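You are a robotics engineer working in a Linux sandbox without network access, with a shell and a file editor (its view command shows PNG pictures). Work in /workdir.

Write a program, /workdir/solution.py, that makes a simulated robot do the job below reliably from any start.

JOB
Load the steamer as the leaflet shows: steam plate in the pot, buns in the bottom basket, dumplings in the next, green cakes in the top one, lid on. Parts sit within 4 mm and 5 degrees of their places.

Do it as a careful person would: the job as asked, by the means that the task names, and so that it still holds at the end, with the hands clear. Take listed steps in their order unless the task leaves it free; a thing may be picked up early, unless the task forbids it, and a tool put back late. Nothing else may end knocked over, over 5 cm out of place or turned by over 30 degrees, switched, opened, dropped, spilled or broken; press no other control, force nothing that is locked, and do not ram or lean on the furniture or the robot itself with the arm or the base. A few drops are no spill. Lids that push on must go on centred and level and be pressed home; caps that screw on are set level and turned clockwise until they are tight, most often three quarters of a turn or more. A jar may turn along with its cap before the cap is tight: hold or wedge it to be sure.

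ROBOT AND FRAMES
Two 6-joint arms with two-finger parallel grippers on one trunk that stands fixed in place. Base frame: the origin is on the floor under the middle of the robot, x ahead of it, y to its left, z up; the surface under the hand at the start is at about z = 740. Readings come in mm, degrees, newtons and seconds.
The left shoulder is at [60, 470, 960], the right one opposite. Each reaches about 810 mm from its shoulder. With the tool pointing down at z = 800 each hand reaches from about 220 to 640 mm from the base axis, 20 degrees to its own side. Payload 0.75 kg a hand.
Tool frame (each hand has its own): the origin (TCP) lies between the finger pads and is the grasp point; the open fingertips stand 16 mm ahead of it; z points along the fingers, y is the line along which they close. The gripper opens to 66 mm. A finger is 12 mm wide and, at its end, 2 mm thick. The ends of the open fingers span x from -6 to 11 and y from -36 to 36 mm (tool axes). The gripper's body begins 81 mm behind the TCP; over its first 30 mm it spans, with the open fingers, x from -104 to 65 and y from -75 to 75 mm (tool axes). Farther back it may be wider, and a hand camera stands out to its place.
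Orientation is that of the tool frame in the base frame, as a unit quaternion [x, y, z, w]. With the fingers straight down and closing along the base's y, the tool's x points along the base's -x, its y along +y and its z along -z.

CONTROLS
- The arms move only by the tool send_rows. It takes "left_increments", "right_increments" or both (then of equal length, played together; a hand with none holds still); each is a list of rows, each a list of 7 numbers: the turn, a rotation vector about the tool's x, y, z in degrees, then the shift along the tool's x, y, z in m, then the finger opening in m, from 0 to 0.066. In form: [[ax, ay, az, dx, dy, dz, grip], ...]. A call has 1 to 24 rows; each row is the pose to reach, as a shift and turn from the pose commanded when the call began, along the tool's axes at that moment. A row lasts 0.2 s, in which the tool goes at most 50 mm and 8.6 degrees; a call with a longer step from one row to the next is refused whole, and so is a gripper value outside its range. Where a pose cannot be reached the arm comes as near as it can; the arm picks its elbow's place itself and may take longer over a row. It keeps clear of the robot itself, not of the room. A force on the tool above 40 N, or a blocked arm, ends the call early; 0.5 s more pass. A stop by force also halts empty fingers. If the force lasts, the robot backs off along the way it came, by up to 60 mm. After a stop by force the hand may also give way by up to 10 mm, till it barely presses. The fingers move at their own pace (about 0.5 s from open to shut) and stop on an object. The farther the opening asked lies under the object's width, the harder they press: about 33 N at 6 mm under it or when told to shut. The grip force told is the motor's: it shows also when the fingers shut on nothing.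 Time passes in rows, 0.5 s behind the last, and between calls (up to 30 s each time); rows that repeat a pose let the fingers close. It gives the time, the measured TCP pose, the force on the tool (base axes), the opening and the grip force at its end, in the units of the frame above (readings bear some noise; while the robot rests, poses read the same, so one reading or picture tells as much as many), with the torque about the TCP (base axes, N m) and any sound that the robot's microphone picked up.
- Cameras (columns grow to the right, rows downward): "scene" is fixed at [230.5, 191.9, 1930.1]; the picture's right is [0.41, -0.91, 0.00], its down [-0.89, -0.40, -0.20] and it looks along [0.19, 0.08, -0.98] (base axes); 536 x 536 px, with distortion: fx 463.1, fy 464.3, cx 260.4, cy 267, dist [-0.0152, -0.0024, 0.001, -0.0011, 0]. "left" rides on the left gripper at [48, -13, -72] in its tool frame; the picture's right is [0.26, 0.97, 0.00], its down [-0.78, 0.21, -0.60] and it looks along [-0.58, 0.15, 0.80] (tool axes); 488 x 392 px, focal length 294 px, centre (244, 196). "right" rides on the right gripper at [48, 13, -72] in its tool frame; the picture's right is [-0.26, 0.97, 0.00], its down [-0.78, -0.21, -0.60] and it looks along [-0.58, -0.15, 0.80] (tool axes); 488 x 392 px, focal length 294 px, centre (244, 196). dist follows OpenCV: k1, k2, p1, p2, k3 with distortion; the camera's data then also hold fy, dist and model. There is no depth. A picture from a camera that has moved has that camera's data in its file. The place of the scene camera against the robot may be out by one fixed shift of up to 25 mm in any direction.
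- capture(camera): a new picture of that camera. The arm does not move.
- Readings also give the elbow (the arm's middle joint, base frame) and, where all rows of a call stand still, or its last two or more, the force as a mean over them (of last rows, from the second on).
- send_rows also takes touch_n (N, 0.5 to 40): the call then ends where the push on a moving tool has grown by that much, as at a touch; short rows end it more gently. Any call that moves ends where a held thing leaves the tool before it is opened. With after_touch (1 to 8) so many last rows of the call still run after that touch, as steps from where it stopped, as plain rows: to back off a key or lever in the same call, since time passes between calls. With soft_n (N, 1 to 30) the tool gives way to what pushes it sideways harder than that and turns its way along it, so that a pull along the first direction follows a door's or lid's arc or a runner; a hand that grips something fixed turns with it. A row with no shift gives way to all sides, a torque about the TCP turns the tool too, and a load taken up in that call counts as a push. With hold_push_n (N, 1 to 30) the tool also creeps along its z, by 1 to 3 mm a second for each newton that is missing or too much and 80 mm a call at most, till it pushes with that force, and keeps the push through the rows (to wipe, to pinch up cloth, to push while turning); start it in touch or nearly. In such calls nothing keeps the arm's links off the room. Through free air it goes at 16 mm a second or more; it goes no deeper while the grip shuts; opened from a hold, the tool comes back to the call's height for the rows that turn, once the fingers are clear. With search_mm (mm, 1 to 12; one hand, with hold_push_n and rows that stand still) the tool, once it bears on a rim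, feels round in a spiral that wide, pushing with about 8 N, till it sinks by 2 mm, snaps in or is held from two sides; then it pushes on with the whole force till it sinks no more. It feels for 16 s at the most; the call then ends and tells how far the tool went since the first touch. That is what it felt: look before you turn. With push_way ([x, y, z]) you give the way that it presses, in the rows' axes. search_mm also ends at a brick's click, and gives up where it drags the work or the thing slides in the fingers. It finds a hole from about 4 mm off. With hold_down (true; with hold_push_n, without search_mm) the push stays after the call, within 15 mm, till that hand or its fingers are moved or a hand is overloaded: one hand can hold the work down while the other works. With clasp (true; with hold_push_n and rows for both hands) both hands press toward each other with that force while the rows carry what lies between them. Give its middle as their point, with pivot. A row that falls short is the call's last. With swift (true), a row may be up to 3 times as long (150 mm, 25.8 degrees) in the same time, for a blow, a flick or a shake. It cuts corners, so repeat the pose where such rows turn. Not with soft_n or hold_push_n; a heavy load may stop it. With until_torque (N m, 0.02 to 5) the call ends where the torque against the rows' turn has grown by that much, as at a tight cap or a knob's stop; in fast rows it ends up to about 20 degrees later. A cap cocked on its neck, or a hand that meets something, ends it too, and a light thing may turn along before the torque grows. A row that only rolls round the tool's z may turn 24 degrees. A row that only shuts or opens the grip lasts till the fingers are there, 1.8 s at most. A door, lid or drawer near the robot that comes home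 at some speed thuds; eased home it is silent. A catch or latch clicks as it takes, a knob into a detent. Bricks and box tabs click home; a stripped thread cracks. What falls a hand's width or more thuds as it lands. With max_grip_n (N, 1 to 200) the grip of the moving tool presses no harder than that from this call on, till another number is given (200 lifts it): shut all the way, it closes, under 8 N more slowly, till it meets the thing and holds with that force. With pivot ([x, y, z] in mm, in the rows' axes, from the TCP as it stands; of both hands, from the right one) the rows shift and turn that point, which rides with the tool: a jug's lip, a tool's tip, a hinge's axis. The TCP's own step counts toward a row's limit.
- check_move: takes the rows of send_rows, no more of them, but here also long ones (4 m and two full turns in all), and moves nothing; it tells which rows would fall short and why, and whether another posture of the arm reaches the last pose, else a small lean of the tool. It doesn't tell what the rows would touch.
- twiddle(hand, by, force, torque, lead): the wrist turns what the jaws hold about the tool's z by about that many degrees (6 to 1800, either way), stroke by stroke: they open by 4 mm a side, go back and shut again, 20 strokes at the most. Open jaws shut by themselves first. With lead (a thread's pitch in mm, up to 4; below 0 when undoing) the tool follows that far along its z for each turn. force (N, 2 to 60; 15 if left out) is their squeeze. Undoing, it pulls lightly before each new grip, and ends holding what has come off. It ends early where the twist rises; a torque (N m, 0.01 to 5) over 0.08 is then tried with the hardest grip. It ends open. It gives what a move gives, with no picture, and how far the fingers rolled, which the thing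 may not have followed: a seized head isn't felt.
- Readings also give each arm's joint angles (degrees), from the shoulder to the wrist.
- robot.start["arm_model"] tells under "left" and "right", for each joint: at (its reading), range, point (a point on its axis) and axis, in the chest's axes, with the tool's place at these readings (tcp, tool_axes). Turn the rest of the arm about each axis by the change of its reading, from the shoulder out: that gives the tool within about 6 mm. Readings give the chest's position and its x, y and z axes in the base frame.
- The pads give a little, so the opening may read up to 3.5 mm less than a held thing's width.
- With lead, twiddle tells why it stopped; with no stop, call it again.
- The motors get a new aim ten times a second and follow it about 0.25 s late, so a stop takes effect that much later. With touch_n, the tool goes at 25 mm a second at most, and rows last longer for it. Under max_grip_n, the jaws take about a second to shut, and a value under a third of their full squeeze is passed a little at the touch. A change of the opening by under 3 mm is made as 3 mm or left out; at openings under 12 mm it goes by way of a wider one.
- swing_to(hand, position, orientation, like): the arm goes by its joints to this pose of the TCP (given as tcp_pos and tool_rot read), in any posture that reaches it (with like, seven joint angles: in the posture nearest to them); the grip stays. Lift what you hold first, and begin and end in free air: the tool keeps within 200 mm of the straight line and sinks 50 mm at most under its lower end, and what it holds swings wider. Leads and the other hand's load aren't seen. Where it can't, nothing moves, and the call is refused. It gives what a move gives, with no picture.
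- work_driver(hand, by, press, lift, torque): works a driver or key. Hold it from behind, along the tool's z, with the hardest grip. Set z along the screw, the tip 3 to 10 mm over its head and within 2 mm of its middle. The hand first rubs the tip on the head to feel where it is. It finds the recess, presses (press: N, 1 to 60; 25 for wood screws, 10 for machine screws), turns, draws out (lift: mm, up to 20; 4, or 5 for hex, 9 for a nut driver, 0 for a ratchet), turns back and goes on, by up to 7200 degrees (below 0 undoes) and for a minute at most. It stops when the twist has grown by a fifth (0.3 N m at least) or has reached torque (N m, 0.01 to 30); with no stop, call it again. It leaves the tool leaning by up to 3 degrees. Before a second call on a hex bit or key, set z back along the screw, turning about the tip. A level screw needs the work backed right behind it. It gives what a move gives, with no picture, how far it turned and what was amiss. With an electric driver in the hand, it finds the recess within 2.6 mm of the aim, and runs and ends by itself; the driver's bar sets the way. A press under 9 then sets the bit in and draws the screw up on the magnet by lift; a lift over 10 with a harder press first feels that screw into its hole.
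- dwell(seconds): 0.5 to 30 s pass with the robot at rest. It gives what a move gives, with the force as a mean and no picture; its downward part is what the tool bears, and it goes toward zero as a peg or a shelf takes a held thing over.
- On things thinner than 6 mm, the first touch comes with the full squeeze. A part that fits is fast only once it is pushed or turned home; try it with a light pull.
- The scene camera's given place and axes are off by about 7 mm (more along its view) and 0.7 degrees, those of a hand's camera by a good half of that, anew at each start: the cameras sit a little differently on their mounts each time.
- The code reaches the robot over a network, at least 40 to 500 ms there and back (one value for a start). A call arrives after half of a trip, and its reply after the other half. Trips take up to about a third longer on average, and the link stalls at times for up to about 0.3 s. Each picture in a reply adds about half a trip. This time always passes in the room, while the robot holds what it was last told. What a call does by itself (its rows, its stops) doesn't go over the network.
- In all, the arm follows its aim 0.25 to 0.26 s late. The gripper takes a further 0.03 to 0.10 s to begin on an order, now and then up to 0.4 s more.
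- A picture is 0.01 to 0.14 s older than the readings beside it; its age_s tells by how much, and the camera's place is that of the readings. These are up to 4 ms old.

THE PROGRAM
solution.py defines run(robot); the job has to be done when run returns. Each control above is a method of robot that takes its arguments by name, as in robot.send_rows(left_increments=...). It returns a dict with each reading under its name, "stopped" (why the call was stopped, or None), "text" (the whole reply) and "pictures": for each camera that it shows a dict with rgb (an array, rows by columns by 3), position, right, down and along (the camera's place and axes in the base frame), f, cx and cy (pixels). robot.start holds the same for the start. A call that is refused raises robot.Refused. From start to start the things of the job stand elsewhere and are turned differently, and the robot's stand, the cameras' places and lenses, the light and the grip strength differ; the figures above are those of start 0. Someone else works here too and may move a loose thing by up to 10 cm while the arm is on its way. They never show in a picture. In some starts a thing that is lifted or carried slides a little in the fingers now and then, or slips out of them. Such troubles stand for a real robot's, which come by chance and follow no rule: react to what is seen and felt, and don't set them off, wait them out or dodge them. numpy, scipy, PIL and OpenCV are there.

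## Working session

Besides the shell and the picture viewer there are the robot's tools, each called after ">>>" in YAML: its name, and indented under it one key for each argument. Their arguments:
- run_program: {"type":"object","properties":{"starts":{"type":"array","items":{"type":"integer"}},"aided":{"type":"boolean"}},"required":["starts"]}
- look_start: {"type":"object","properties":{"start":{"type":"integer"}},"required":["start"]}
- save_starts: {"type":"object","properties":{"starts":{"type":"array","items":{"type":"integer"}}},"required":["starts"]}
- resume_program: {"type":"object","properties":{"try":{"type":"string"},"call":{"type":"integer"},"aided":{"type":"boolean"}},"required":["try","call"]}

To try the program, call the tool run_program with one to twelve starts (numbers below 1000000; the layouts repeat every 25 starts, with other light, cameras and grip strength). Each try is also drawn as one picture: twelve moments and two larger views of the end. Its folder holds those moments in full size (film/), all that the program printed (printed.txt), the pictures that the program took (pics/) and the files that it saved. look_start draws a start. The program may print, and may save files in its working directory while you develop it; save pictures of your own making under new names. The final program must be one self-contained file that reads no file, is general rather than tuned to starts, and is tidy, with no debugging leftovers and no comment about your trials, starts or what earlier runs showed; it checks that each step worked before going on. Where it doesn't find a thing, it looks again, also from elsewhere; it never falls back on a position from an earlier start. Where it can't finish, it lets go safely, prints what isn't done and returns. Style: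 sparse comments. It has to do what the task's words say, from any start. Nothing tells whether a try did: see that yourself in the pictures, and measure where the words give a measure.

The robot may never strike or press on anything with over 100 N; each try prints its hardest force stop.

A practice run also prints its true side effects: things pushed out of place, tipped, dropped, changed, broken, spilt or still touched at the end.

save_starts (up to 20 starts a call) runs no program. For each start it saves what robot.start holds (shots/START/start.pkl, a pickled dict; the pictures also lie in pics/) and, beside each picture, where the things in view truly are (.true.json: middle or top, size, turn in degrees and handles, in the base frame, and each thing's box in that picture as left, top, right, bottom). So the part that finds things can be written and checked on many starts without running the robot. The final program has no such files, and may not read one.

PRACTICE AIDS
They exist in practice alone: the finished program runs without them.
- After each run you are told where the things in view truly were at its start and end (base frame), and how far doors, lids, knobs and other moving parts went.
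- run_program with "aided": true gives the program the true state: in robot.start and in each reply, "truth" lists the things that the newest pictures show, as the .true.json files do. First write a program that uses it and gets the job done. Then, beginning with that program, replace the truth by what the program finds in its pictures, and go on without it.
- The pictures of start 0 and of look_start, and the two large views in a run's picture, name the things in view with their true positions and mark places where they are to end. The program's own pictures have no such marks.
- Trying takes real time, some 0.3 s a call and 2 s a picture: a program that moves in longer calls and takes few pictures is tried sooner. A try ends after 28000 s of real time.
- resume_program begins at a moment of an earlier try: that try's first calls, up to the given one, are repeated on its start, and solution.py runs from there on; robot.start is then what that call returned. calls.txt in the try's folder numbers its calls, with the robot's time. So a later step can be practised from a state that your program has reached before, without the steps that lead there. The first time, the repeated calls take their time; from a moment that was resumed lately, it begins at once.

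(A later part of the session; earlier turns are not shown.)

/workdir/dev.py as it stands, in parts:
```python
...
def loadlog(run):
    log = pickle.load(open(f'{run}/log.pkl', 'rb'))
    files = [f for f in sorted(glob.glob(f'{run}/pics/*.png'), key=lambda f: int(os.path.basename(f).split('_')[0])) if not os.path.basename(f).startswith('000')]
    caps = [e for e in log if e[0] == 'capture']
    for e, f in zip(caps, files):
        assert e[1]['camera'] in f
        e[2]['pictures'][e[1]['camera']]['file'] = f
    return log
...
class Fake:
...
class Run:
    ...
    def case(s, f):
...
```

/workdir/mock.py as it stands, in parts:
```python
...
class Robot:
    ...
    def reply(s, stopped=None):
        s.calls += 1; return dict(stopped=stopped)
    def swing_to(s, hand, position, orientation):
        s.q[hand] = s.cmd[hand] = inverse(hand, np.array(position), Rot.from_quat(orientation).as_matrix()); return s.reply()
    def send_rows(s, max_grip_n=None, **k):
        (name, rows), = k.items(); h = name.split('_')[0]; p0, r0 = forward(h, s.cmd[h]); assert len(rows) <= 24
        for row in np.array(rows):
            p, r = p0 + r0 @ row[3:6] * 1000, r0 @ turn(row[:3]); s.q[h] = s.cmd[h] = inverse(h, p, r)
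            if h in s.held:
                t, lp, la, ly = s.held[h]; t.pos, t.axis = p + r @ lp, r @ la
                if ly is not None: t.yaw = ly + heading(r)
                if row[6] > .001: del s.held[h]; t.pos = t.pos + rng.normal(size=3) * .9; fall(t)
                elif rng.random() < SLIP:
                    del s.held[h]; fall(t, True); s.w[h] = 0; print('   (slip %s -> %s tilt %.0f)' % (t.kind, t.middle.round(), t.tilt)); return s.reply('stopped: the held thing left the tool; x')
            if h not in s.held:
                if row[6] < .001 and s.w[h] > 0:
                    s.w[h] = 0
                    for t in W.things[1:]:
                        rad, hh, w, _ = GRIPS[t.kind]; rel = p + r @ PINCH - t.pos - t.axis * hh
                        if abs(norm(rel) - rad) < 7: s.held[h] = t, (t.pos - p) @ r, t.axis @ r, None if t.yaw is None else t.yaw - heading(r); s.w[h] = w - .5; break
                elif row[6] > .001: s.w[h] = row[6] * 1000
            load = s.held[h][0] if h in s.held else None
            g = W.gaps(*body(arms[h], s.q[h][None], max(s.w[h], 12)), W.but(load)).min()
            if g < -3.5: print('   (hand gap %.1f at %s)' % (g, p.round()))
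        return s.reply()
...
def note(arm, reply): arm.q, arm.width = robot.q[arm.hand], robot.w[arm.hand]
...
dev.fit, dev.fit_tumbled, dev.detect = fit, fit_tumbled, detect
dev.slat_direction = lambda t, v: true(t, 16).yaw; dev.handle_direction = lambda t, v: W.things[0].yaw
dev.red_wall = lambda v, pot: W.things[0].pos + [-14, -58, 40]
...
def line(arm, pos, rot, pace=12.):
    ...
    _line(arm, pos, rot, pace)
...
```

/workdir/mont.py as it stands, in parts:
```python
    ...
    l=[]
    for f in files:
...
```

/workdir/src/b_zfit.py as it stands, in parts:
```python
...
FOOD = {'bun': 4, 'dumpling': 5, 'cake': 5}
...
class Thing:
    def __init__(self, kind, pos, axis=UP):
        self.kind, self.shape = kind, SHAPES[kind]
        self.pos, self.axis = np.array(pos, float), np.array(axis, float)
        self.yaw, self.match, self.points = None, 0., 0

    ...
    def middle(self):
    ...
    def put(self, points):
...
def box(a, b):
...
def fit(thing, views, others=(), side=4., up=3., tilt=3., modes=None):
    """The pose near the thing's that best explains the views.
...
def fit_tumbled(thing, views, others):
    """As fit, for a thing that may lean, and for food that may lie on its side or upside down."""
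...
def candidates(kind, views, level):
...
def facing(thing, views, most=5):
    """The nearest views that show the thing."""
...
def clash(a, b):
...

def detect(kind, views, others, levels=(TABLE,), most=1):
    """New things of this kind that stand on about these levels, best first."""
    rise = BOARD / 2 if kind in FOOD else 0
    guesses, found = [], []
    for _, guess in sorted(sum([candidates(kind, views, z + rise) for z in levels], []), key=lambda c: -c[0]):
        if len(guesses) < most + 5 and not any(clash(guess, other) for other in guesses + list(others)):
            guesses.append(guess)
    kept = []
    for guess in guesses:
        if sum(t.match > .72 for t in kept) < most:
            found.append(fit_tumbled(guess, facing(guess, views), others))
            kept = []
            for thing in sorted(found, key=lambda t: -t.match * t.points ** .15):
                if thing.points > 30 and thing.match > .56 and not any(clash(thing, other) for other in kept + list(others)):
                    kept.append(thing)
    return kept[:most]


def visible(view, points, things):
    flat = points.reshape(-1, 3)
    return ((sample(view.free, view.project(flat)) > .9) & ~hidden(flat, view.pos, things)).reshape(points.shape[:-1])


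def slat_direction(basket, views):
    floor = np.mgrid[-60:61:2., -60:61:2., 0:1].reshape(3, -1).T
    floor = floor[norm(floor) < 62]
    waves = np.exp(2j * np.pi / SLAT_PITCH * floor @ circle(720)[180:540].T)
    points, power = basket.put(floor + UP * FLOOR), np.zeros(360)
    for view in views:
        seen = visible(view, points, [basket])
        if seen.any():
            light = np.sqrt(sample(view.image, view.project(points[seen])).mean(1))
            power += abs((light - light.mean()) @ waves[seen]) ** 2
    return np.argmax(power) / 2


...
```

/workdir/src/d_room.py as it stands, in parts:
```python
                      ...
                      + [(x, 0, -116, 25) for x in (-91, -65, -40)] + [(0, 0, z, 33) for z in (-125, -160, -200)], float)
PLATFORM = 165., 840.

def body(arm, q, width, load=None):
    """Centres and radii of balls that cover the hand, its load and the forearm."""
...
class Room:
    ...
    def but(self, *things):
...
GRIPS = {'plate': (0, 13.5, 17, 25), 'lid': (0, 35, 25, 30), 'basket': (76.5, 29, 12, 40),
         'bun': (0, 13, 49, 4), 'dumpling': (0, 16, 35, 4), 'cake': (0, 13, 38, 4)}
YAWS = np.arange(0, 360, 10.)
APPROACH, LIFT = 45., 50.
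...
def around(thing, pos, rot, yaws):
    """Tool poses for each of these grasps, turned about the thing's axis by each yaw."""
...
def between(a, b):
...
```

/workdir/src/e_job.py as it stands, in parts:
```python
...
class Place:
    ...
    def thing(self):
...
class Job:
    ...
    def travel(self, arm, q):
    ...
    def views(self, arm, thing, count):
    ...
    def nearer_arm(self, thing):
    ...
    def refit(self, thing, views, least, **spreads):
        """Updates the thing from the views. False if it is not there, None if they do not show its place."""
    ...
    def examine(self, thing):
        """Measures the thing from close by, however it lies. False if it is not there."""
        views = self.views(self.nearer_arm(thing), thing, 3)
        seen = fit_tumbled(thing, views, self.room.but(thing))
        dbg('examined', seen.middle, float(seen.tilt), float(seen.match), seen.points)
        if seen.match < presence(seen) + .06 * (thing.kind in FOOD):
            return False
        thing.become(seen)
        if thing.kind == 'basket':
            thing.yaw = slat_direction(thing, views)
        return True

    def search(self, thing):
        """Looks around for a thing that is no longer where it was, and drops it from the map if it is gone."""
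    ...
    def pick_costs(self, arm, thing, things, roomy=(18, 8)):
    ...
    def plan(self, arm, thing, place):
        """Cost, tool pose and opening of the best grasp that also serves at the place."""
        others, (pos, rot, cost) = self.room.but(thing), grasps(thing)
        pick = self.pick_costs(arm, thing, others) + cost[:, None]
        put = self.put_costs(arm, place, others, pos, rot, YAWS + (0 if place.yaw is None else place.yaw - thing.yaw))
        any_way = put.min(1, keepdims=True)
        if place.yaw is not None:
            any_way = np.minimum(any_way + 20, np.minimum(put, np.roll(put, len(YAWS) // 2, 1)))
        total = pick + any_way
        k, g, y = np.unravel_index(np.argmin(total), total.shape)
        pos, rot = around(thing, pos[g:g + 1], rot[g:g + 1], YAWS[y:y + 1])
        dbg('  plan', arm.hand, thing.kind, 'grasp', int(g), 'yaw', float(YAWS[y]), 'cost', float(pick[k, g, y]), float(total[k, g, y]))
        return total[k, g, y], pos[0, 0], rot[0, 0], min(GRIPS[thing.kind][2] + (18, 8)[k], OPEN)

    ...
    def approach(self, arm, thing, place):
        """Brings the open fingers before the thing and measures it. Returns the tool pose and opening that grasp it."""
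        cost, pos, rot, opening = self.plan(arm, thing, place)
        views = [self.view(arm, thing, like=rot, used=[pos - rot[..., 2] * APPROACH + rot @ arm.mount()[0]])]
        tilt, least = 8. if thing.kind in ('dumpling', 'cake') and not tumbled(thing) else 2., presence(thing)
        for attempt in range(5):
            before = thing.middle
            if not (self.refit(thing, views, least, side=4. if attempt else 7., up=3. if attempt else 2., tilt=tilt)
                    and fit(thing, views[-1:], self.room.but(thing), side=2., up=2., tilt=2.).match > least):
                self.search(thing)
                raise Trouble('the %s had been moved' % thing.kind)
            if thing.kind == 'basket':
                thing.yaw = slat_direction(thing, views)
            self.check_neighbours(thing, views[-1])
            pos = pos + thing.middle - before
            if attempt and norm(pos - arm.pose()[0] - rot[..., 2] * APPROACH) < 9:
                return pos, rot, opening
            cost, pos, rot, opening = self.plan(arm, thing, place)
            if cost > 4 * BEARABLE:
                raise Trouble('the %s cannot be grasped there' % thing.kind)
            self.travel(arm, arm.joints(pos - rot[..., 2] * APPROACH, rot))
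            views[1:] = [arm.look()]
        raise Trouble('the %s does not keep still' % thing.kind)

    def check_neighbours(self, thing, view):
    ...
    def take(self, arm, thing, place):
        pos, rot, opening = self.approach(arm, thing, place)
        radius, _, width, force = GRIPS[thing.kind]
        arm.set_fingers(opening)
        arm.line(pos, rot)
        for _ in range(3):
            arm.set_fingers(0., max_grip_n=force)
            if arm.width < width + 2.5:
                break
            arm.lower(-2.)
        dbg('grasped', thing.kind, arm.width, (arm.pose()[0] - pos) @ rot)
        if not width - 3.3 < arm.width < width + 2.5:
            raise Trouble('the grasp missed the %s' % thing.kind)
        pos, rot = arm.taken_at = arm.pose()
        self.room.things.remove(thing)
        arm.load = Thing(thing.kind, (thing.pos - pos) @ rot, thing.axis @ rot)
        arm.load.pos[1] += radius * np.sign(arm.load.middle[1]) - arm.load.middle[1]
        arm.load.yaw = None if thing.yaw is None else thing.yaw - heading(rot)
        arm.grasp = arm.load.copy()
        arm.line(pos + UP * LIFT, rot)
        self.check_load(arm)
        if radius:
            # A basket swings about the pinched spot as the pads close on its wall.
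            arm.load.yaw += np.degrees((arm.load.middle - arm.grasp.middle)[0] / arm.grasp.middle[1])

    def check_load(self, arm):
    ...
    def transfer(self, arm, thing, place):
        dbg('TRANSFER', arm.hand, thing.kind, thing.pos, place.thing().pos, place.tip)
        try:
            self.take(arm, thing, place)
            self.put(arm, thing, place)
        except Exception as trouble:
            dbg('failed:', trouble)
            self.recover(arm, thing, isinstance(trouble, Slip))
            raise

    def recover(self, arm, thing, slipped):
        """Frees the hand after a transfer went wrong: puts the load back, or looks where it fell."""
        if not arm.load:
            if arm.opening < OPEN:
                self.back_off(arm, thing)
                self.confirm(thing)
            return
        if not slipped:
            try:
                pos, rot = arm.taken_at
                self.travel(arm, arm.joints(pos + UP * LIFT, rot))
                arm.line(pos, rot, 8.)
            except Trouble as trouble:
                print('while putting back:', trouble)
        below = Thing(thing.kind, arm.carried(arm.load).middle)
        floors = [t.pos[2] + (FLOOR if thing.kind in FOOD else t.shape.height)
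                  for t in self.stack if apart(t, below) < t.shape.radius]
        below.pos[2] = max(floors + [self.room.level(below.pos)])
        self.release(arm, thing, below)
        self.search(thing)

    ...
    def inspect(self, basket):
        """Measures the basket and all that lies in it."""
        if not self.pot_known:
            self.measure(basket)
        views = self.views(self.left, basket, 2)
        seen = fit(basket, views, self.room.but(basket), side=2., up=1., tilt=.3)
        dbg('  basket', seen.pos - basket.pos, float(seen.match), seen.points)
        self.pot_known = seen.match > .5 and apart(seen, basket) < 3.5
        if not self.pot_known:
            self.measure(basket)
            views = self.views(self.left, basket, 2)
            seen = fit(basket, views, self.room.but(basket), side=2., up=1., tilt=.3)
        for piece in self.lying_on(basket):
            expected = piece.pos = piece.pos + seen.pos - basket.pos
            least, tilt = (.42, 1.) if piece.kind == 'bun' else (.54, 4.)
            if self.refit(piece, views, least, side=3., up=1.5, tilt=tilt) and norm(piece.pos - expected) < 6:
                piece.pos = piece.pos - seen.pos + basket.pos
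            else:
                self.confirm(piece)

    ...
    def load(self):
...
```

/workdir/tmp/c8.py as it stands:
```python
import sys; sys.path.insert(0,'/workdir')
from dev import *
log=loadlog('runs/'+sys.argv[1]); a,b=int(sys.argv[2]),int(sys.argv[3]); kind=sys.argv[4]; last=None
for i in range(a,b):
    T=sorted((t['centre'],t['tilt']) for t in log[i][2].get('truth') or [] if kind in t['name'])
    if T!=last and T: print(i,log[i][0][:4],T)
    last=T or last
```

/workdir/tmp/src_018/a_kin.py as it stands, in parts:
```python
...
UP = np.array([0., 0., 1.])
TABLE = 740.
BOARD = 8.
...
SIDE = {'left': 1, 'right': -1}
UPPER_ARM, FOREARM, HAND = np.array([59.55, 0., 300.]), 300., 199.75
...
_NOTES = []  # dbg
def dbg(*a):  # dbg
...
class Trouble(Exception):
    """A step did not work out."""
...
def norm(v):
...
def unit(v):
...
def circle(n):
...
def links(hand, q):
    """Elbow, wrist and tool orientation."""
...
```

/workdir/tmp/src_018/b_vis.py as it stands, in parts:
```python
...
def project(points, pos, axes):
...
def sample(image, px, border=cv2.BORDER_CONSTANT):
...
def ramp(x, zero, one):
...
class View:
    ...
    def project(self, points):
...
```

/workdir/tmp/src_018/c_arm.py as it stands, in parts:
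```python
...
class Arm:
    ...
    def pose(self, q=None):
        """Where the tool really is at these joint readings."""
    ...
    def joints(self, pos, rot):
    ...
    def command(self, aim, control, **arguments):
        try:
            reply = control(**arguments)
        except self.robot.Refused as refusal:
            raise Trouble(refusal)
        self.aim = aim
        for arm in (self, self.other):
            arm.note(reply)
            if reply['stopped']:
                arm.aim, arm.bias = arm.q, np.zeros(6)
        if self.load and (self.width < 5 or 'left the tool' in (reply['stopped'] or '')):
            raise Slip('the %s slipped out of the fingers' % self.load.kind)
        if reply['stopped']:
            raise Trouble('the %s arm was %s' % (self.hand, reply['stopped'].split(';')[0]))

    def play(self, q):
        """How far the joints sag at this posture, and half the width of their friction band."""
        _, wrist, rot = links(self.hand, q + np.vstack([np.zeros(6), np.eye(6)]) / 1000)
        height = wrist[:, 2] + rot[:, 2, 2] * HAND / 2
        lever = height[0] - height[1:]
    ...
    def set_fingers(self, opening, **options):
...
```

```bash
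cd /workdir && python3 - <<'E'
def sub(f, a, b, n=1):
    s = open(f).read(); assert s.count(a) >= 1, a; assert n == 0 or s.count(a) == n, (a, s.count(a)); open(f, 'w').write(s.replace(a, b))
z,e='src/b_zfit.py','src/e_job.py'
sub(z, """def slat_direction(""", '''def wrong_way_up(thing, views, others):
    """A bun's outline fits either way up, but only its top has pleats."""
    if thing.kind != 'bun':
        return False
    view = max(views, key=lambda v: abs(unit(v.pos - thing.middle) @ thing.axis))
    top = (view.pos - thing.middle) @ thing.axis > 0
    rings = np.array([thing.put(circle(96) * r + UP * z * top) for r, z in ((9, 31.5), (12, 30), (15, 28.5))])
    light = np.log(sample(view.image, view.project(rings)).mean(-1) + .02)
    pleats = norm(abs(np.fft.rfft(light))[:, 9:16]).mean() / 48
    dbg('  pleats', top, float(1000 * pleats))
    return visible(view, rings, others).all() and top != (pleats > .02)


def slat_direction(''')
sub(e, """        views = self.views(self.nearer_arm(thing), thing, 3)
        seen = fit_tumbled(thing, views, self.room.but(thing))
""", """        views, others = self.views(self.nearer_arm(thing), thing, 3), self.room.but(thing)
        seen = fit_tumbled(thing, views, others)
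        if wrong_way_up(seen, views, others):
            seen = fit(Thing(seen.kind, seen.pos + 24 * seen.axis, -seen.axis), views, others, tilt=8)
""")
sub(e, """            if self.refit(piece, views, least, side=3., up=1.5, tilt=tilt) and norm(piece.pos - expected) < 6:
""", """            if (self.refit(piece, views, least, side=3., up=1.5, tilt=tilt) and norm(piece.pos - expected) < 6
                    and not wrong_way_up(piece, views, self.room.but(piece))):
""")
sub(e, """            self.check_neighbours(thing, views[-1])
""", """            if attempt < 2:
                self.check_neighbours(thing, views[-1])
""")
E
cat > tmp/c10.py <<'E'
import sys; sys.path.insert(0,'/workdir')
from dev import *
import dev
for run in sys.argv[2:]:
    R=Run('runs/'+run); seen=set(); kind=sys.argv[1]
    for f in R.fits:
        if f['guess'][0]==kind and f['by']=='fit_tumbled<examine' and f['call'] not in seen:
            seen.add(f['call']); g,v,o,k,out=R.case(f)
            T=[t for t in R.log[v[-1].index][2].get('truth') or [] if kind in t['name']]
            t=min(T,key=lambda t:norm(t['centre']-out.middle)) if T else None
            if t is None or norm(t['centre']-out.middle)>35 or (run=='020_start6' and f['call']>380): continue
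            s=fit_tumbled(g,v,o); w=wrong_way_up(s,v,o); a=s.tilt
            if w: s=fit(Thing(s.kind, s.pos + 24 * s.axis, -s.axis), v, o, tilt=8)
            print(run,f['call'],'true',t['tilt'],t['centre'][2],'fit %.0f -> %.0f z %.0f m %.2f'%(a,s.tilt,s.middle[2],s.match),dev._NOTES[-1:] )
E
python3 tmp/c10.py bun 020_start0 020_start2 020_start6 020_start13 020_start4 018_start41 016_start11
cat > tmp/c11.py <<'E'
import sys; sys.path.insert(0,'/workdir')
from dev import *
for run,kind in (('020_start0','cake'),('020_start1','cake'),('020_start1','dumpling'),('020_start2','cake'),('020_start4','cake'),('020_start6','cake'),('020_start13','cake')):
    R=Run('runs/'+run); N=[l.split() for l in open('runs/%s/notes.txt'%run) if ' SEARCH '+kind in l or ' found ' in l]
    calls=[int(n[0]) for n in N if n[1]=='SEARCH' and not any(m[1]=='found' and 0<int(m[0])-int(n[0])<=6 for m in N)]
    for c in calls:
        v=[R.view(i) for i in range(c,c+12) if R.log[i][0]=='capture']
        f=next(f for f in R.fits if f['call']>c and f['by']=='fit_tumbled<detect'); o=[Thing(*x) for x in f['others']]
        print(run,c,[[(t.middle.round().tolist(),round(t.tilt),round(t.match,2)) for t in detect(kind,v[:n],o,(740,760))] for n in (2,3)])
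E
python3 tmp/c11.py
```

```text
020_start0 227 true 158 765.0 fit 161 -> 161 z 768 m 0.67 ['0   pleats False 2.50']
020_start0 253 true 0 764.0 fit 8 -> 8 z 765 m 0.79 ['0   pleats True 67.44']
020_start2 209 true 87 772.0 fit 88 -> 88 z 774 m 0.67 ['0   pleats False 12.20']
020_start2 232 true 180 764.0 fit 177 -> 177 z 768 m 0.72 ['0   pleats False 3.89']
020_start2 257 true 0 764.0 fit 168 -> 9 z 765 m 0.74 ['0   pleats False 55.38']
020_start2 282 true 141 766.0 fit 143 -> 143 z 768 m 0.69 ['0   pleats False 3.66']
020_start2 307 true 0 764.0 fit 5 -> 5 z 765 m 0.71 ['0   pleats True 64.57']
020_start6 215 true 121 760.0 fit 123 -> 123 z 763 m 0.71 ['0   pleats False 2.20']
020_start6 239 true 180 764.0 fit 3 -> 178 z 769 m 0.81 ['0   pleats True 1.69']
020_start6 371 true 180 764.0 fit 5 -> 179 z 769 m 0.80 ['0   pleats True 1.87']
020_start13 238 true 141 766.0 fit 144 -> 144 z 767 m 0.57 ['0   pleats False 5.92']
020_start13 263 true 0 756.0 fit 5 -> 5 z 756 m 0.67 ['0   pleats True 66.69']
020_start4 140 true 0 764.0 fit 87 -> 87 z 763 m 0.07 ['0   pleats True 22.29']
020_start4 150 true 0 764.0 fit 10 -> 10 z 764 m 0.78 ['0   pleats True 55.46']
020_start4 292 true 0 764.0 fit 4 -> 4 z 765 m 0.76 ['0   pleats True 53.62']
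018_start41 322 true 141 766.0 fit 143 -> 143 z 766 m 0.64 ['0   pleats False 2.75']
018_start41 360 true 0 764.0 fit 10 -> 10 z 764 m 0.74 ['0   pleats True 55.34']
020_start0 86 [[([324.0, -25.0, 768.0], 83, 0.8)], [([326.0, -26.0, 767.0], 89, 0.78)]]
020_start0 345 [[([344.0, 54.0, 761.0], 1, 0.87)], [([344.0, 53.0, 761.0], 1, 0.83)]]
020_start1 169 [[([357.0, 10.0, 768.0], 90, 0.74)], [([356.0, 10.0, 768.0], 89, 0.78)]]
020_start1 86 [[([303.0, -8.0, 766.0], 91, 0.84)], [([303.0, -8.0, 766.0], 91, 0.72)]]
020_start1 278 [[], []]
020_start2 140 [[([463.0, -187.0, 763.0], 5, 0.81)], [([417.0, 12.0, 767.0], 86, 0.74)]]
020_start4 119 [[([492.0, 57.0, 752.0], 3, 0.88)], [([492.0, 57.0, 752.0], 3, 0.85)]]
020_start4 330 [[([422.0, -102.0, 768.0], 92, 0.73)], [([422.0, -102.0, 768.0], 91, 0.76)]]
020_start6 140 [[([353.0, 52.0, 770.0], 91, 0.77)], [([430.0, -238.0, 771.0], 4, 0.86)]]
020_start13 85 [[([426.0, -295.0, 767.0], 8, 0.73)], [([426.0, -295.0, 767.0], 8, 0.73)]]
020_start13 390 [[([430.0, -300.0, 764.0], 5, 0.74)], [([429.0, -299.0, 765.0], 7, 0.72)]]
```

```bash
cd /workdir && python3 - <<'E'
def sub(f, a, b, n=1):
    s = open(f).read(); assert s.count(a) >= 1, a; assert n == 0 or s.count(a) == n, (a, s.count(a)); open(f, 'w').write(s.replace(a, b))
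z,e='src/b_zfit.py','src/e_job.py'
s=open(z).read(); a=s.index('def detect('); b=s.index('def visible(')
s=s[:a]+'''def is_new(thing, views, others):
    """False if a known thing is in its place, or lies in its line of sight in every view."""
    twins = np.reshape([other.middle for other in others if other.kind == thing.kind], (-1, 3))
    return (not any(clash(thing, other) for other in others)
            and any((norm(np.cross(unit(thing.middle - v.pos), twins - v.pos)) > .7 * thing.shape.radius).all()
                    for v in facing(thing, views)))


def detect(kind, views, others, levels=(TABLE,), most=1):
    """New things of this kind that stand on about these levels, best first."""
    rise = BOARD / 2 if kind in FOOD else 0
    guesses, found, kept = [], [], []
    for _, guess in sorted(sum([candidates(kind, views, z + rise) for z in levels], []), key=lambda c: -c[0]):
        if len(guesses) < most + 5 and is_new(guess, views, guesses + others):
            guesses.append(guess)
    for guess in guesses:
        if sum(t.match > .72 for t in kept) >= most:
            break
        found.append(fit_tumbled(guess, facing(guess, views), others))
        kept = []
        for thing in sorted(found, key=lambda t: -t.match * t.points ** .15):
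            if thing.points > 30 and thing.match > .56 and is_new(thing, views, kept + others):
                kept.append(thing)
    return kept[:most]


'''+s[b:]
open(z,'w').write(s)
E
python3 tmp/c11.py;  grep -v '   follow\|   route\|refit' runs/020_start1/notes.txt | awk '$1>=255 && $1<=290' | cut -c1-120 | tail -12; python3 tmp/c8.py 020_start1 268 290 dumpling | cut -c1-200 | tail -7
python3 - <<'E'
import sys; sys.path.insert(0,'/workdir')
from dev import *
R=Run('runs/020_start1')
v=[R.view(i) for i in range(278,290) if R.log[i][0]=='capture']
cv2.imwrite('tmp/x.png',np.vstack([np.hstack([w.rgb[::-1,::-1,::-1] for w in v[k:k+2]]) for k in (0,2)]))
E
```

```text
020_start0 86 [[([324.0, -25.0, 768.0], 83, 0.8)], [([326.0, -26.0, 767.0], 89, 0.78)]]
020_start0 345 [[([344.0, 54.0, 761.0], 1, 0.87)], [([344.0, 53.0, 761.0], 1, 0.83)]]
020_start1 169 [[([357.0, 10.0, 768.0], 90, 0.74)], [([356.0, 10.0, 768.0], 89, 0.78)]]
020_start1 86 [[([303.0, -8.0, 766.0], 91, 0.84)], [([303.0, -8.0, 766.0], 91, 0.72)]]
020_start1 278 [[], []]
020_start2 140 [[([416.0, 10.0, 770.0], 90, 0.74)], [([416.0, 10.0, 768.0], 89, 0.72)]]
020_start4 119 [[([492.0, 57.0, 752.0], 3, 0.88)], [([492.0, 57.0, 752.0], 3, 0.85)]]
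020_start4 330 [[([422.0, -102.0, 768.0], 92, 0.73)], [([422.0, -102.0, 768.0], 91, 0.76)]]
020_start6 140 [[([353.0, 52.0, 770.0], 91, 0.77)], [([354.0, 51.0, 770.0], 89, 0.86)]]
020_start13 85 [[([399.0, -101.0, 767.0], 92, 0.72)], [([398.0, -101.0, 767.0], 92, 0.75)]]
020_start13 390 [[([397.0, -95.0, 767.0], 90, 0.8)], [([459.0, -43.0, 768.0], 90, 0.82)]]
256 TRANSFER right dumpling [229.8  54.9 736.8] [306. -72. 748.] 90
256   plan right dumpling grasp 9 yaw 150.00 cost 6.29 9.49
258   plan right dumpling grasp 9 yaw 150.00 cost 7.43 10.62
265 grasped dumpling 34.30 [-0.1 -0.3 -1.4]
267   load [-0.4 -0.3 -0.9] axis [ 2.   0.4 -1.7] match 0.56 50 34.30
267   put 23.66
270   load [-1.6  0.2 -1.1] axis [ 2.   0.  -1.7] match 0.36 50 34.30
272   load [-1.3 -0.  -1. ] axis [ 1.1  0.1 -1. ] match 0.29 50 34.30
272   down [ -3.5 -12.3  56.7] 79.52
273 failed: something is in the way of the dumpling
278 SEARCH dumpling [222.7  38.7 740. ]
285 found [284.1 -91.6 795.1] 96.03 0.61 48
270 send [([277.0, -28.0, 764.0], 0), ([289.0, -74.0, 808.0], 82), ([299.0, -136.0, 764.0], 0), ([353.0, 0.0, 764.0], 0), ([362.0, 71.0, 764.0], 0)]
272 send [([277.0, -28.0, 764.0], 0), ([299.0, -136.0, 764.0], 0), ([299.0, -78.0, 837.0], 83), ([353.0, 0.0, 764.0], 0), ([362.0, 71.0, 764.0], 0)]
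273 send [([268.0, -43.0, 879.0], 23), ([277.0, -28.0, 764.0], 0), ([299.0, -136.0, 764.0], 0), ([353.0, 0.0, 764.0], 0), ([362.0, 71.0, 764.0], 0)]
274 send [([237.0, 37.0, 857.0], 14), ([277.0, -28.0, 764.0], 0), ([299.0, -136.0, 764.0], 0), ([353.0, 0.0, 764.0], 0), ([362.0, 71.0, 764.0], 0)]
275 send [([219.0, 36.0, 801.0], 14), ([277.0, -28.0, 764.0], 0), ([299.0, -136.0, 764.0], 0), ([353.0, 0.0, 764.0], 0), ([362.0, 71.0, 764.0], 0)]
276 send [([157.0, 114.0, 62.0], 91), ([277.0, -28.0, 764.0], 0), ([299.0, -136.0, 764.0], 0), ([353.0, 0.0, 764.0], 0), ([362.0, 71.0, 764.0], 0)]
277 send [([156.0, 115.0, 63.0], 91), ([277.0, -28.0, 764.0], 0), ([299.0, -136.0, 764.0], 0), ([353.0, 0.0, 764.0], 0), ([362.0, 71.0, 764.0], 0)]
```

View /workdir/tmp/x.png

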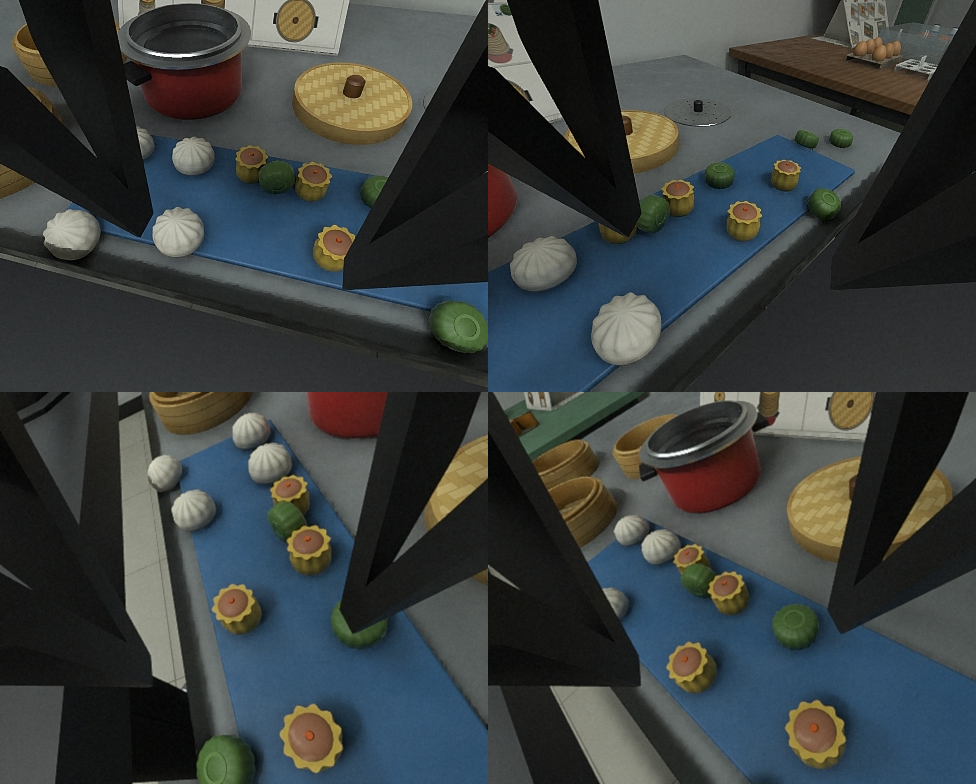

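```bash
cd /workdir && awk '$1>=264 && $1<=277' runs/020_start1/notes.txt | cut -c1-150; python3 - <<'E'
import sys; sys.path.insert(0,'/workdir')
from dev import *
log=loadlog('runs/020_start1')
for i in range(264,278):
    e=log[i][2]
    if 'right_force' in e: print(i,e.get('right_force'),e.get('right_joint angles'),e.get('right_tcp_pos'),e.get('right_elbow'),e['stopped'], e['text'][:110].replace('\n',' ') if i in (269,275) else '')
E
```

```text
265 grasped dumpling 34.30 [-0.1 -0.3 -1.4]
266    follow right 6 [-0.1  0.  -2. ] [ 0.   0.3 -0.2 -0.1  0.  -0.3] 34.30 [-0.  -0.1  0.3  0.1 -0.1 -0.1]
267   load [-0.4 -0.3 -0.9] axis [ 2.   0.4 -1.7] match 0.56 50 34.30
267   put 23.66
267    route ((0, np.int64(25)), (np.int64(25), np.int64(59)), (np.int64(59), 59)) 0.58 [40.7 16. ] 66
269    follow right 23 [ -0.6 -12.8  -8. ] [-4.2 -3.1  3.1 10.8 -3.  -9.7] 34.30 [-0.2 -0.3  0.4  0.3 -0.2 -0.3]
270   load [-1.6  0.2 -1.1] axis [ 2.   0.  -1.7] match 0.36 50 34.30
271    follow right 5 [ -1.4 -12.2  41.1] [ -4.3  -8.3   3.5  10.8   1.4 -12.2] 34.30 [-0.3 -0.5  0.6  0.4 -0.1 -0.5]
272   load [-1.3 -0.  -1. ] axis [ 1.1  0.1 -1. ] match 0.29 50 34.30
272   down [ -3.5 -12.3  56.7] 79.52
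273    follow right 6 [  9.6 -16.   20.1] [ -5.4  -3.8  -0.6   9.9   2.5 -13.7] 34.30 [-0.5 -0.6  0.4  0.6  0.1 -0.6]
273 failed: something is in the way of the dumpling
273    route ((0, np.int64(0)), (np.int64(0), np.int64(66)), (np.int64(66), 44)) 0.00 [36.  41.6] 18
275    follow right 19 [  9.6 -13.5  49. ] [-5.   1.8 -5.8 10.1 15.9  3. ] 33.90 [-0.7 -0.5  0.3  0.8  0.3 -0.5]
276    follow right 14 [ -7.6 -14.5  43.5] [-3.5  0.1 -1.4  9.7 14.1  1.7] 33.90 [-0.9 -0.4  0.1  1.   0.4 -0.3]
264 [-2.2, -3.8, 0.2] [58.5, 57.3, 0.0, 64.8, 42.4, 68.1, -114.9] [229.4, 46.2, 756.7] [208.8, -227.0, 1072.0] None 
265 [1.7, 3.1, -2.1] [58.6, 51.8, 0.0, 65.6, 41.1, 71.5, -111.5] [229.9, 46.6, 804.4] [202.0, -236.8, 1097.9] None 
267 [-5.0, -9.6, 0.6] [63.3, 49.0, 0.0, 65.0, -5.4, 92.8, -78.6] [278.4, -76.4, 812.1] [178.9, -232.9, 1112.1] None 
268 [-3.3, -11.8, 1.2] [72.3, 55.7, 0.0, 57.6, -28.9, 99.9, -57.2] [289.5, -63.4, 816.4] [144.9, -201.9, 1079.8] None 
270 [-3.7, -12.0, 1.0] [72.4, 55.9, 0.0, 57.5, -28.8, 100.0, -57.3] [288.3, -63.1, 815.5] [144.8, -201.2, 1078.9] None 
272 [2.4, 5.4, -3.2] [71.3, 54.4, 0.0, 55.1, -30.2, 104.5, -61.4] [299.0, -67.0, 844.7] [149.2, -206.0, 1086.1] None 
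273 [9.1, 11.0, -1.4] [51.7, 50.2, 0.0, 55.0, 30.4, 104.2, -98.4] [272.8, -42.8, 879.6] [225.9, -259.2, 1106.1] None 
274 [-7.1, -8.5, 0.8] [53.5, 53.4, 0.0, 59.9, 51.2, 87.4, -108.3] [238.3, 33.3, 853.9] [224.0, -248.1, 1091.0] None 
275 [-4.7, -4.5, -1.2] [55.0, 57.4, 0.0, 63.6, 52.1, 82.1, -113.3] [220.5, 31.5, 798.9] [223.0, -237.0, 1071.1] None time: 696.0 left_tcp_pos: [296.2, 554.5, 1061.2] left_tool_rot: [-0.022, 0.999, -0.016, 0.017] left_force: [-0
276 [-4.3, -5.3, 0.0] [55.0, 57.4, 0.0, 62.9, 52.1, 82.5, -113.0] [221.5, 33.1, 801.8] [223.0, -237.0, 1071.1] None 
277 [7.3, 8.0, -1.9] [50.1, 56.5, 0.0, 56.2, 62.1, 100.4, -102.5] [242.1, 18.0, 889.3] [242.1, -253.0, 1076.1] None 
```

```bash
cd /workdir && python3 - <<'E'
import sys; sys.path.insert(0,'/workdir')
from dev import *
import collections, re
log=loadlog('runs/020_start1')
print(log[268][2].keys()); print(log[268][2]['text'][-700:])
C=collections.Counter()
for run in sorted(glob.glob('runs/01[5-9]_*')+glob.glob('runs/020_*')):
    if not os.path.exists(run+'/log.pkl'): continue
    log=pickle.load(open(run+'/log.pkl','rb'))
    for e in log:
        if e[0] in('send_rows','swing_to'):
            for l in e[2].get('text','').split('\n'):
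                if not re.match(r'(time|left_|right_|chest|truth)',l): C[re.sub(r'[-\d.]+','#',l)[:150]]+=1
    big=[l.split()[0] for l in open(run+'/notes.txt') if ' follow ' in l and max(abs(float(x)) for x in l.split('[')[2].split(']')[0].split())>2.5]
    if big: print(run,big[:20])
print(C.most_common(12))
E
```

```text
dict_keys(['stopped', 'text', 'time', 'left_tcp_pos', 'left_tool_rot', 'left_force', 'left_moment', 'left_gripper_width', 'left_grasp_force', 'left_joint angles', 'left_elbow', 'right_tcp_pos', 'right_tool_rot', 'right_force', 'right_moment', 'right_gripper_width', 'right_grasp_force', 'right_joint angles', 'right_elbow', 'right hand out of reach, approached as far as the arm can', "right joints allow a turn about the tool's z of", 'chest position', 'chest axes', 'truth', 'pictures'])
0
left_joint angles: [-21.6, -21.3, 0.0, 111.4, 2.4, 88.7, -19.1]
left_elbow: [10.0, 450.1, 1261.1]
right_tcp_pos: [289.5, -63.4, 816.4]
right_tool_rot: [0.852, -0.369, 0.283, 0.241]
right_force: [-3.3, -11.8, 1.2]
right_moment: [0.17, 0.04, 0.04]
right_gripper_width: 34.3
right_grasp_force: 4.6
right_joint angles: [72.3, 55.7, 0.0, 57.6, -28.9, 99.9, -57.2]
right_elbow: [144.9, -201.9, 1079.8]
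right hand out of reach, approached as far as the arm can: row 6 (row 6: the arm would meet the robot's body; short by 5.0 mm and 5.0 degrees)
right joints allow a turn about the tool's z of: [230.0, 0.0]
chest position: [0.1, 0.1, 960.2]
chest axes: [[1.0, 0.0, 0.0], [0.0, 1.0, 0.0], [0.0, 0.0, 1.0]]
runs/016_start10 ['210']
runs/018_start47 ['504', '841', '844', '846', '853', '874', '895', '914', '916', '919', '926', '928', '930', '935', '967']
runs/020_start1 ['269', '271', '273', '275', '276', '278', '280', '287', '289', '291', '294', '300', '302', '304', '307']
[("left joints allow a turn about the tool's z of: [#, #]", 13970), ("right joints allow a turn about the tool's z of: [#, #]", 3584), ('stops so far: #, the hardest at # N', 391), ('stopped in row # (left hand): the held thing left the tool; the commanded pose is now the measured one', 16), ('stopped in row # (right hand): the held thing left the tool; the commanded pose is now the measured one', 8), ('heard: thud', 2), ("right hand out of reach, approached as far as the arm can: row # (row #: the arm would meet the robot's body; short by # mm and # degrees)", 2), ('stopped in row # (left hand): the force on the tool passed its limit at # N (the readings are from after the stop); the commanded pose is now the meas', 1), ("left hand out of reach, approached as far as the arm can: row # (row #: the arm would meet the robot's body; short by # mm and # degrees)", 1)]
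```

```bash
cd /workdir && python3 - <<'E'
import sys; sys.path.insert(0,'/workdir')
from dev import *
import re
rows=[]
for run in sorted(glob.glob('runs/01[2-9]_*')+glob.glob('runs/020_*')):
    if not os.path.exists(run+'/log.pkl'): continue
    log=pickle.load(open(run+'/log.pkl','rb')); A={h:Arm(Fake(log),h) for h in SIDE}
    for i,e in enumerate(log):
        if e[0]=='send_rows' and 'text' in e[2]:
            h=[k for k in e[1] if 'incr' in k][0].split('_')[0]; a=A[h]; a.note(e[2]); el,w,rot=links(h,a.q)
            hit='out of reach' in e[2]['text']
            pts,r=body(a,a.q[None],a.width); g=box(pts[0,:,0]-165,pts[0,:,2]-840)-r
            rows.append((hit,run,i,h,el,w,rot,g.min(),np.degrees(a.q)))
            if hit: print(run,i,h,'elbow',el.round(),'wrist',w.round(),'tcp',(w+rot[:,2]*HAND).round(),'x',rot[:,0],'gap %.0f'%g.min(),pts[0,g.argmin()].round(),np.degrees(a.q).round(),re.search(r'row \d+.*',e[2]['text']).group(0)[-40:], len(e[1][h+'_increments']))
rows.sort(key=lambda r:r[7])
print([(r[3][0],round(r[7]),r[5].round().tolist()) for r in rows[:14]])
rows.sort(key=lambda r:r[5][0])
print([(r[3][0],round(r[7]),r[5].round().tolist()) for r in rows if abs(r[5][1])<250][:24])
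E
```

```text
runs/018_start47 840 left elbow [ 135.  322. 1217.] wrist [211. 173. 967.] tcp [300. 117. 798.] x [ 0.51 -0.7   0.5 ] gap 14 [202. 214. 851.] [-63.  22. 125.  71.  17. 102.]  body; short by 13.0 mm and 0.0 degrees) 9
runs/020_start1 268 right elbow [ 146. -202. 1080.] wrist [229.  60. 961.] tcp [290. -63. 816.] x [ 0.57 -0.49  0.66] gap 13 [203.  53. 840.] [ 72.  56.  58. -29. 100. -57.] s body; short by 5.0 mm and 5.0 degrees) 13
runs/020_start1 270 right elbow [ 145. -201. 1079.] wrist [228.  61. 960.] tcp [288. -63. 816.] x [ 0.57 -0.49  0.66] gap 12 [202.  54. 839.] [ 72.  56.  57. -29. 100. -57.]  body; short by 12.0 mm and 6.0 degrees) 10
[('l', 0, [188.0, 187.0, 977.0]), ('r', 3, [200.0, -20.0, 847.0]), ('l', 3, [230.0, -87.0, 966.0]), ('l', 3, [230.0, -87.0, 966.0]), ('l', 3, [230.0, -87.0, 966.0]), ('r', 3, [201.0, -20.0, 847.0]), ('r', 3, [201.0, -20.0, 846.0]), ('l', 6, [212.0, -54.0, 964.0]), ('l', 6, [204.0, 32.0, 965.0]), ('l', 6, [212.0, -54.0, 965.0]), ('l', 6, [212.0, -54.0, 965.0]), ('l', 7, [205.0, 31.0, 966.0]), ('l', 7, [205.0, 32.0, 966.0]), ('l', 7, [200.0, 143.0, 861.0])]
[('l', 36, [-2.0, 38.0, 1073.0]), ('r', 28, [47.0, 37.0, 1032.0]), ('l', 44, [70.0, 13.0, 1033.0]), ('r', 60, [123.0, -204.0, 1082.0]), ('r', 86, [136.0, 3.0, 1131.0]), ('l', 92, [142.0, -3.0, 1144.0]), ('l', 65, [142.0, 153.0, 1076.0]), ('r', 77, [151.0, -176.0, 1085.0]), ('r', 82, [155.0, -91.0, 1130.0]), ('l', 69, [155.0, 156.0, 1118.0]), ('l', 35, [156.0, -9.0, 1013.0]), ('l', 48, [162.0, 91.0, 1051.0]), ('l', 20, [163.0, -14.0, 945.0]), ('l', 20, [163.0, -14.0, 945.0]), ('l', 26, [165.0, -32.0, 1041.0]), ('l', 27, [168.0, 208.0, 1048.0]), ('l', 27, [169.0, 206.0, 1047.0]), ('l', 45, [170.0, -62.0, 934.0]), ('l', 44, [170.0, -16.0, 942.0]), ('l', 15, [171.0, -16.0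, 894.0]), ('l', 44, [171.0, -17.0, 945.0]), ('l', 15, [171.0, -16.0, 894.0]), ('l', 10, [171.0, -61.0, 883.0]), ('l', 20, [171.0, -17.0, 901.0])]
```

View /workdir/start0/pics/000_scene.png

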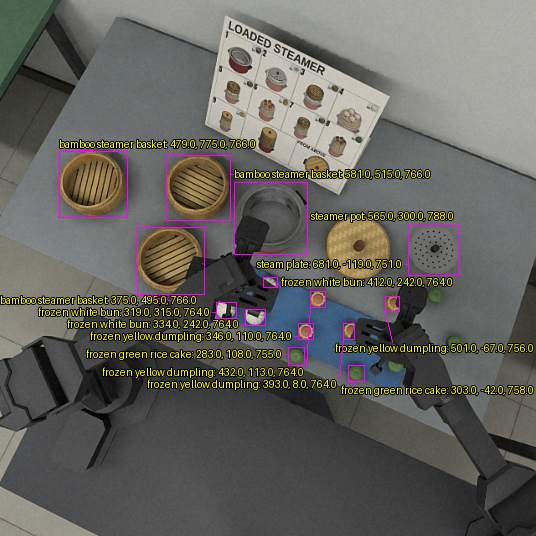

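```bash
cd /workdir && python3 - <<'E'
def sub(f, a, b, n=1):
    s = open(f).read(); assert s.count(a) >= 1, a; assert n == 0 or s.count(a) == n, (a, s.count(a)); open(f, 'w').write(s.replace(a, b))
c,d,z,e='src/c_arm.py','src/d_room.py','src/b_zfit.py','src/e_job.py'
sub(d, "PLATFORM = 165., 840.", "# Front and top of the robot's stand, with the distance that the arms keep from it.\nPLATFORM = 178., 852.")
sub(c, """            raise Trouble('the %s arm was %s' % (self.hand, reply['stopped'].split(';')[0]))
""", """            raise Trouble('the %s arm was %s' % (self.hand, reply['stopped'].split(';')[0]))
        if 'out of reach' in reply['text']:
            self.bias = np.zeros(6)
            self.aim = self.q - self.play(self.q)[0]
            raise Trouble('the %s arm fell short' % self.hand)
""")
sub(z, "self.yaw, self.match, self.points = None, 0., 0", "self.yaw, self.match, self.points, self.failed_grasps = None, 0., 0, []")
sub(e, """        pick = self.pick_costs(arm, thing, others) + cost[:, None]
""", """        pick = self.pick_costs(arm, thing, others) + cost[:, None]
        for failed in thing.failed_grasps:
            pick += 10 * ramp(between(around(thing, pos, rot, YAWS)[1].reshape(-1, 3, 3), failed), 35, 15).reshape(len(pos), -1)
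""")
sub(e, """        radius, _, width, force = GRIPS[thing.kind]
        arm.set_fingers(opening)
""", """        radius, _, width, force = GRIPS[thing.kind]
        thing.failed_grasps.append(rot)
        arm.set_fingers(opening)
""")
sub(e, """            self.put(arm, thing, place)
        except Exception as trouble:
            dbg('failed:', trouble)
""", """            self.put(arm, thing, place)
            thing.failed_grasps.clear()
        except Exception as trouble:
            dbg('failed:', trouble)
""")
sub(e, """        if not slipped:
            try:
                pos, rot = arm.taken_at
                self.travel(arm, arm.joints(pos + UP * LIFT, rot))
                arm.line(pos, rot, 8.)
            except Trouble as trouble:
                print('while putting back:', trouble)
""", """        pos, rot = arm.taken_at
        for _ in range(3):
            try:
                if not slipped and norm(arm.pose()[0] - pos) > 8:
                    self.travel(arm, arm.joints(pos + UP * LIFT, rot))
                    arm.line(pos, rot, 8.)
            except Trouble as trouble:
                print('while putting back:', trouble)
                slipped = isinstance(trouble, Slip)
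        if slipped:
            thing.failed_grasps.clear()
""")
sub('mock.py', "return dict(stopped=stopped)", "return dict(stopped=stopped, text='')")
sub('mock.py', "dev.slat_direction =", "dev.wrong_way_up = lambda *a: False; dev.slat_direction =")
E
(for s in 1 6; do timeout 280 python3 mock.py $s 2>&1 | tail -5; done) & (for s in 4 13; do timeout 280 python3 mock.py $s 2>&1 | tail -5; done); wait
```

```text
4 left [] calls 648 transfers 28 worst puts [10.74, 15.99, 19.42] 98s
1 left [] calls 604 transfers 26 worst puts [9.28, 11.07, 14.62] 117s
13 left [] calls 603 transfers 25 worst puts [10.13, 10.3, 10.73] 89s
6 left [] calls 620 transfers 26 worst puts [10.19, 10.61, 12.03] 97s
```

```bash
cd /workdir && cat tmp/ev3.py; python3 tmp/ev3.py runs/018_start* 2>&1 | cut -c1-220
```

```text
"""True food errors in the basket's frame and in the pot's frame, from the last picture showing each piece."""
import sys; sys.path.insert(0,'/workdir')
from ev import *
def vec(s): return np.array(s.split(),float)
def err(t,c,yaw,r,a0,n):
    a=np.radians((yaw+90)%180-90+a0+np.arange(n)*360/n); d=np.array(t['centre'][:2])-c[:2]-r*np.c_[np.cos(a),np.sin(a)]
    return d[np.argmin(np.hypot(*d.T))]
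for run in sys.argv[1:]:
    log=pickle.load(open(run+'/log.pkl','rb')); L=open(run+'/notes.txt').read().split('\n'); out=run[5:].ljust(12)
    for lv,kind in enumerate(RINGS):
        lies=[l for l in L if ' lies '+kind in l]
        if not lies: continue
        call=int(lies[-1].split()[0]); M=np.array([vec(re.search(r'\[(.*?)\]',l)[1])[:2] for l in lies if int(l.split()[0])==call])
        T=[t for e in log[call-4:call+9] for t in e[2].get('truth') or []]
        pot=[t for e in log[:call+9] for t in e[2].get('truth') or [] if 'pot' in t['name']][-1]
        b=[t for t in T if 'basket' in t['name'] and abs(t['centre'][2]-856-45*lv)<4]
        food={tuple(t['centre']):t for t in T if kind in t['name'] and t['centre'][2]>830+45*lv}.values()
        if not b or not food: continue
        b=b[-1]
        B=np.array([err(t,np.array(b['centre']),b['yaw'],*RINGS[kind]) for t in food]); P=np.array([err(t,np.array(pot['centre']),pot['yaw'],*RINGS[kind]) for t in food])
        out+=' | %s n%d meas %.1f B %.1f P %.1f'%(kind[:3],len(B),np.hypot(*M.T).max(),np.hypot(*B.T).max(),np.hypot(*P.T).max())+(' TILT' if max(t['tilt'] for t in food)>2 else '')
    print(out)
018_start12  | bun n4 meas 2.6 B 2.4 P 2.6 | dum n5 meas 2.3 B 2.4 P 3.1 | cak n4 meas 2.1 B 1.4 P 2.7
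018_start19  | bun n4 meas 1.7 B 1.6 P 1.6 | dum n5 meas 2.6 B 1.4 P 2.8 | cak n3 meas 1.8 B 1.3 P 1.9
018_start21  | bun n4 meas 2.4 B 2.9 P 2.3 | dum n5 meas 2.7 B 2.4 P 3.1 | cak n2 meas 2.2 B 1.4 P 1.5
018_start28  | bun n4 meas 2.0 B 2.3 P 2.1 | dum n5 meas 2.3 B 2.9 P 2.7 | cak n3 meas 2.0 B 2.4 P 1.6
018_start29  | bun n4 meas 2.4 B 2.4 P 2.0 | dum n5 meas 2.1 B 2.2 P 3.6 | cak n2 meas 1.7 B 1.4 P 2.8
018_start36  | bun n4 meas 1.5 B 1.8 P 2.6 | dum n5 meas 2.2 B 2.2 P 2.4 | cak n2 meas 2.0 B 3.3 P 1.9
018_start41  | bun n4 meas 2.2 B 1.9 P 3.2 | dum n5 meas 2.3 B 2.4 P 3.9 | cak n2 meas 2.7 B 2.1 P 4.3
018_start47  | bun n4 meas 1.6 B 0.7 P 0.9 | dum n3 meas 2.2 B 1.2 P 1.6
018_start49  | bun n4 meas 2.2 B 2.1 P 2.9 | dum n5 meas 3.5 B 4.1 P 3.3 | cak n2 meas 2.6 B 1.9 P 4.1
018_start9   | bun n4 meas 2.3 B 2.5 P 2.9 | dum n5 meas 2.5 B 2.6 P 2.7 | cak n2 meas 1.5 B 2.5 P 1.0
```

```bash
cd /workdir && grep 'lies dumpling\|TRANSFER left dump\|  down\|  lean\|  put\|failed' runs/018_start49/notes.txt | awk '{ if ($2=="lies") { gsub(/[\[\]]/," "); if ($4*$4+$5*$5>6) print } else print }' | awk '$1>280 && $1<520' | cut -c1-90 | head -70; grep SEATED runs/018_start49/notes.txt | tail -4;  grep SEATED runs/018_start41/notes.txt | awk '$NF!=4'
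```

```text
287   put 0.52
295   down [-0.4  0.5  0.6] 0.09
304   lean 0.00 0.00 [ 3.2  7.5  4.6  9.   6.  10.4  7.9 12.2  9.9 14.1]
304 TRANSFER left dumpling [292.8  56.5 744.5] [607.2 201.7 890.2] 0.00
315   put 1.73
325   down [0.3 0.8 0.8] 0.36
331   lean 8.00 0.00 [11.9 12.3 10.2 12.2  8.8 12.4  9.3 13.2 10.8 14.6]
331 TRANSFER left dumpling [359.5   2.9 746.7] [580.2 157.6 890. ] 0.00
342   put 5.58
349   down [0.1 0.4 4.6] 8.30
355   lean 4.00 0.00 [13.2 15.   9.2 11.9  9.7 12.8 10.3 14.1 13.8 17.1]
355 TRANSFER left dumpling [455.7  19.6 750.5] [573.6 241.1 890.3] 0.00
366   put 25.49
378   down [-0.4  0.5  1.1] 3.81
384   lies dumpling   3.  -0.5 -0.8  0.20 0
384   lean 8.00 0.00 [12.2 13.5 10.2 12.2  8.7 12.2 11.  14.2 14.  16.8]
384 TRANSFER left dumpling [333.1 -71.5 747.4] [529.9 169.7 889.9] 0.00
395   put 4.16
406   down [-0.6  0.2  1.1] 7.91
412   lies dumpling   3.5 -0.5 -0.9  0.96 0
412   lean 0.00 4.00 [17.8 15.4 16.  17.  16.8 17.8 20.3 19.2 30.  22.3]
412 TRANSFER left dumpling [403.7 -51.  747.5] [525.8 221.3 890.1] 0.00
422   put 9.69
428   down [0.4 0.1 4.2] 0.11
434   lies dumpling   3.4 -0.6 -1.1  0.46 0
453   put 3.33
465   down [-0.   0.2 -0.5] 0.07
474   lean 0.00 0.00 [ 5.3  8.4  6.6  9.7  7.8 11.1  9.8 12.9 11.7 14.8]
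484   put 3.45
491   down [-0.1  0.3  1.2] 0.12
497   lean 12.00 0.00 [17.3 14.1 12.3 13.1 12.  13.6 11.9 14.2 13.3 15.4]
508   put 0.28
512   down [0.6 1.1 2.3] 0.37
626 SEATED basket [-0.7  1.2  0.3] pot [-1.9  1.3] 0.20 1.00 4
666 SEATED basket [-0.7  1.2  0.3] pot [-1.9  1.3] 0.20 1.00 4
673 SEATED basket [-1.   1.3  0.3] pot [-2.1  1.4] 0.22 1.00 4
699 SEATED lid [ 1.2 -0.5  1.2] pot [0.  0.4] 1.46 0.00 0
201 SEATED plate [ 0.3 -1.2 -0.1] pot [ 0.3 -1.2] 0.26 0.00 0
231 SEATED basket [-0.1 -1.1  0.4] pot [-0.1 -1.1] 0.02 2.00 0
416 SEATED basket [-0.5 -0.6  0.1] pot [-0.5 -0.8] 0.21 1.50 0
741 SEATED basket [-1.5  1.2  0.5] pot [-1.6  1.1] 0.24 1.00 0
1019 SEATED lid [-0.  -1.3 -0.4] pot [-0.8 -0.9] 0.26 0.00 0
```

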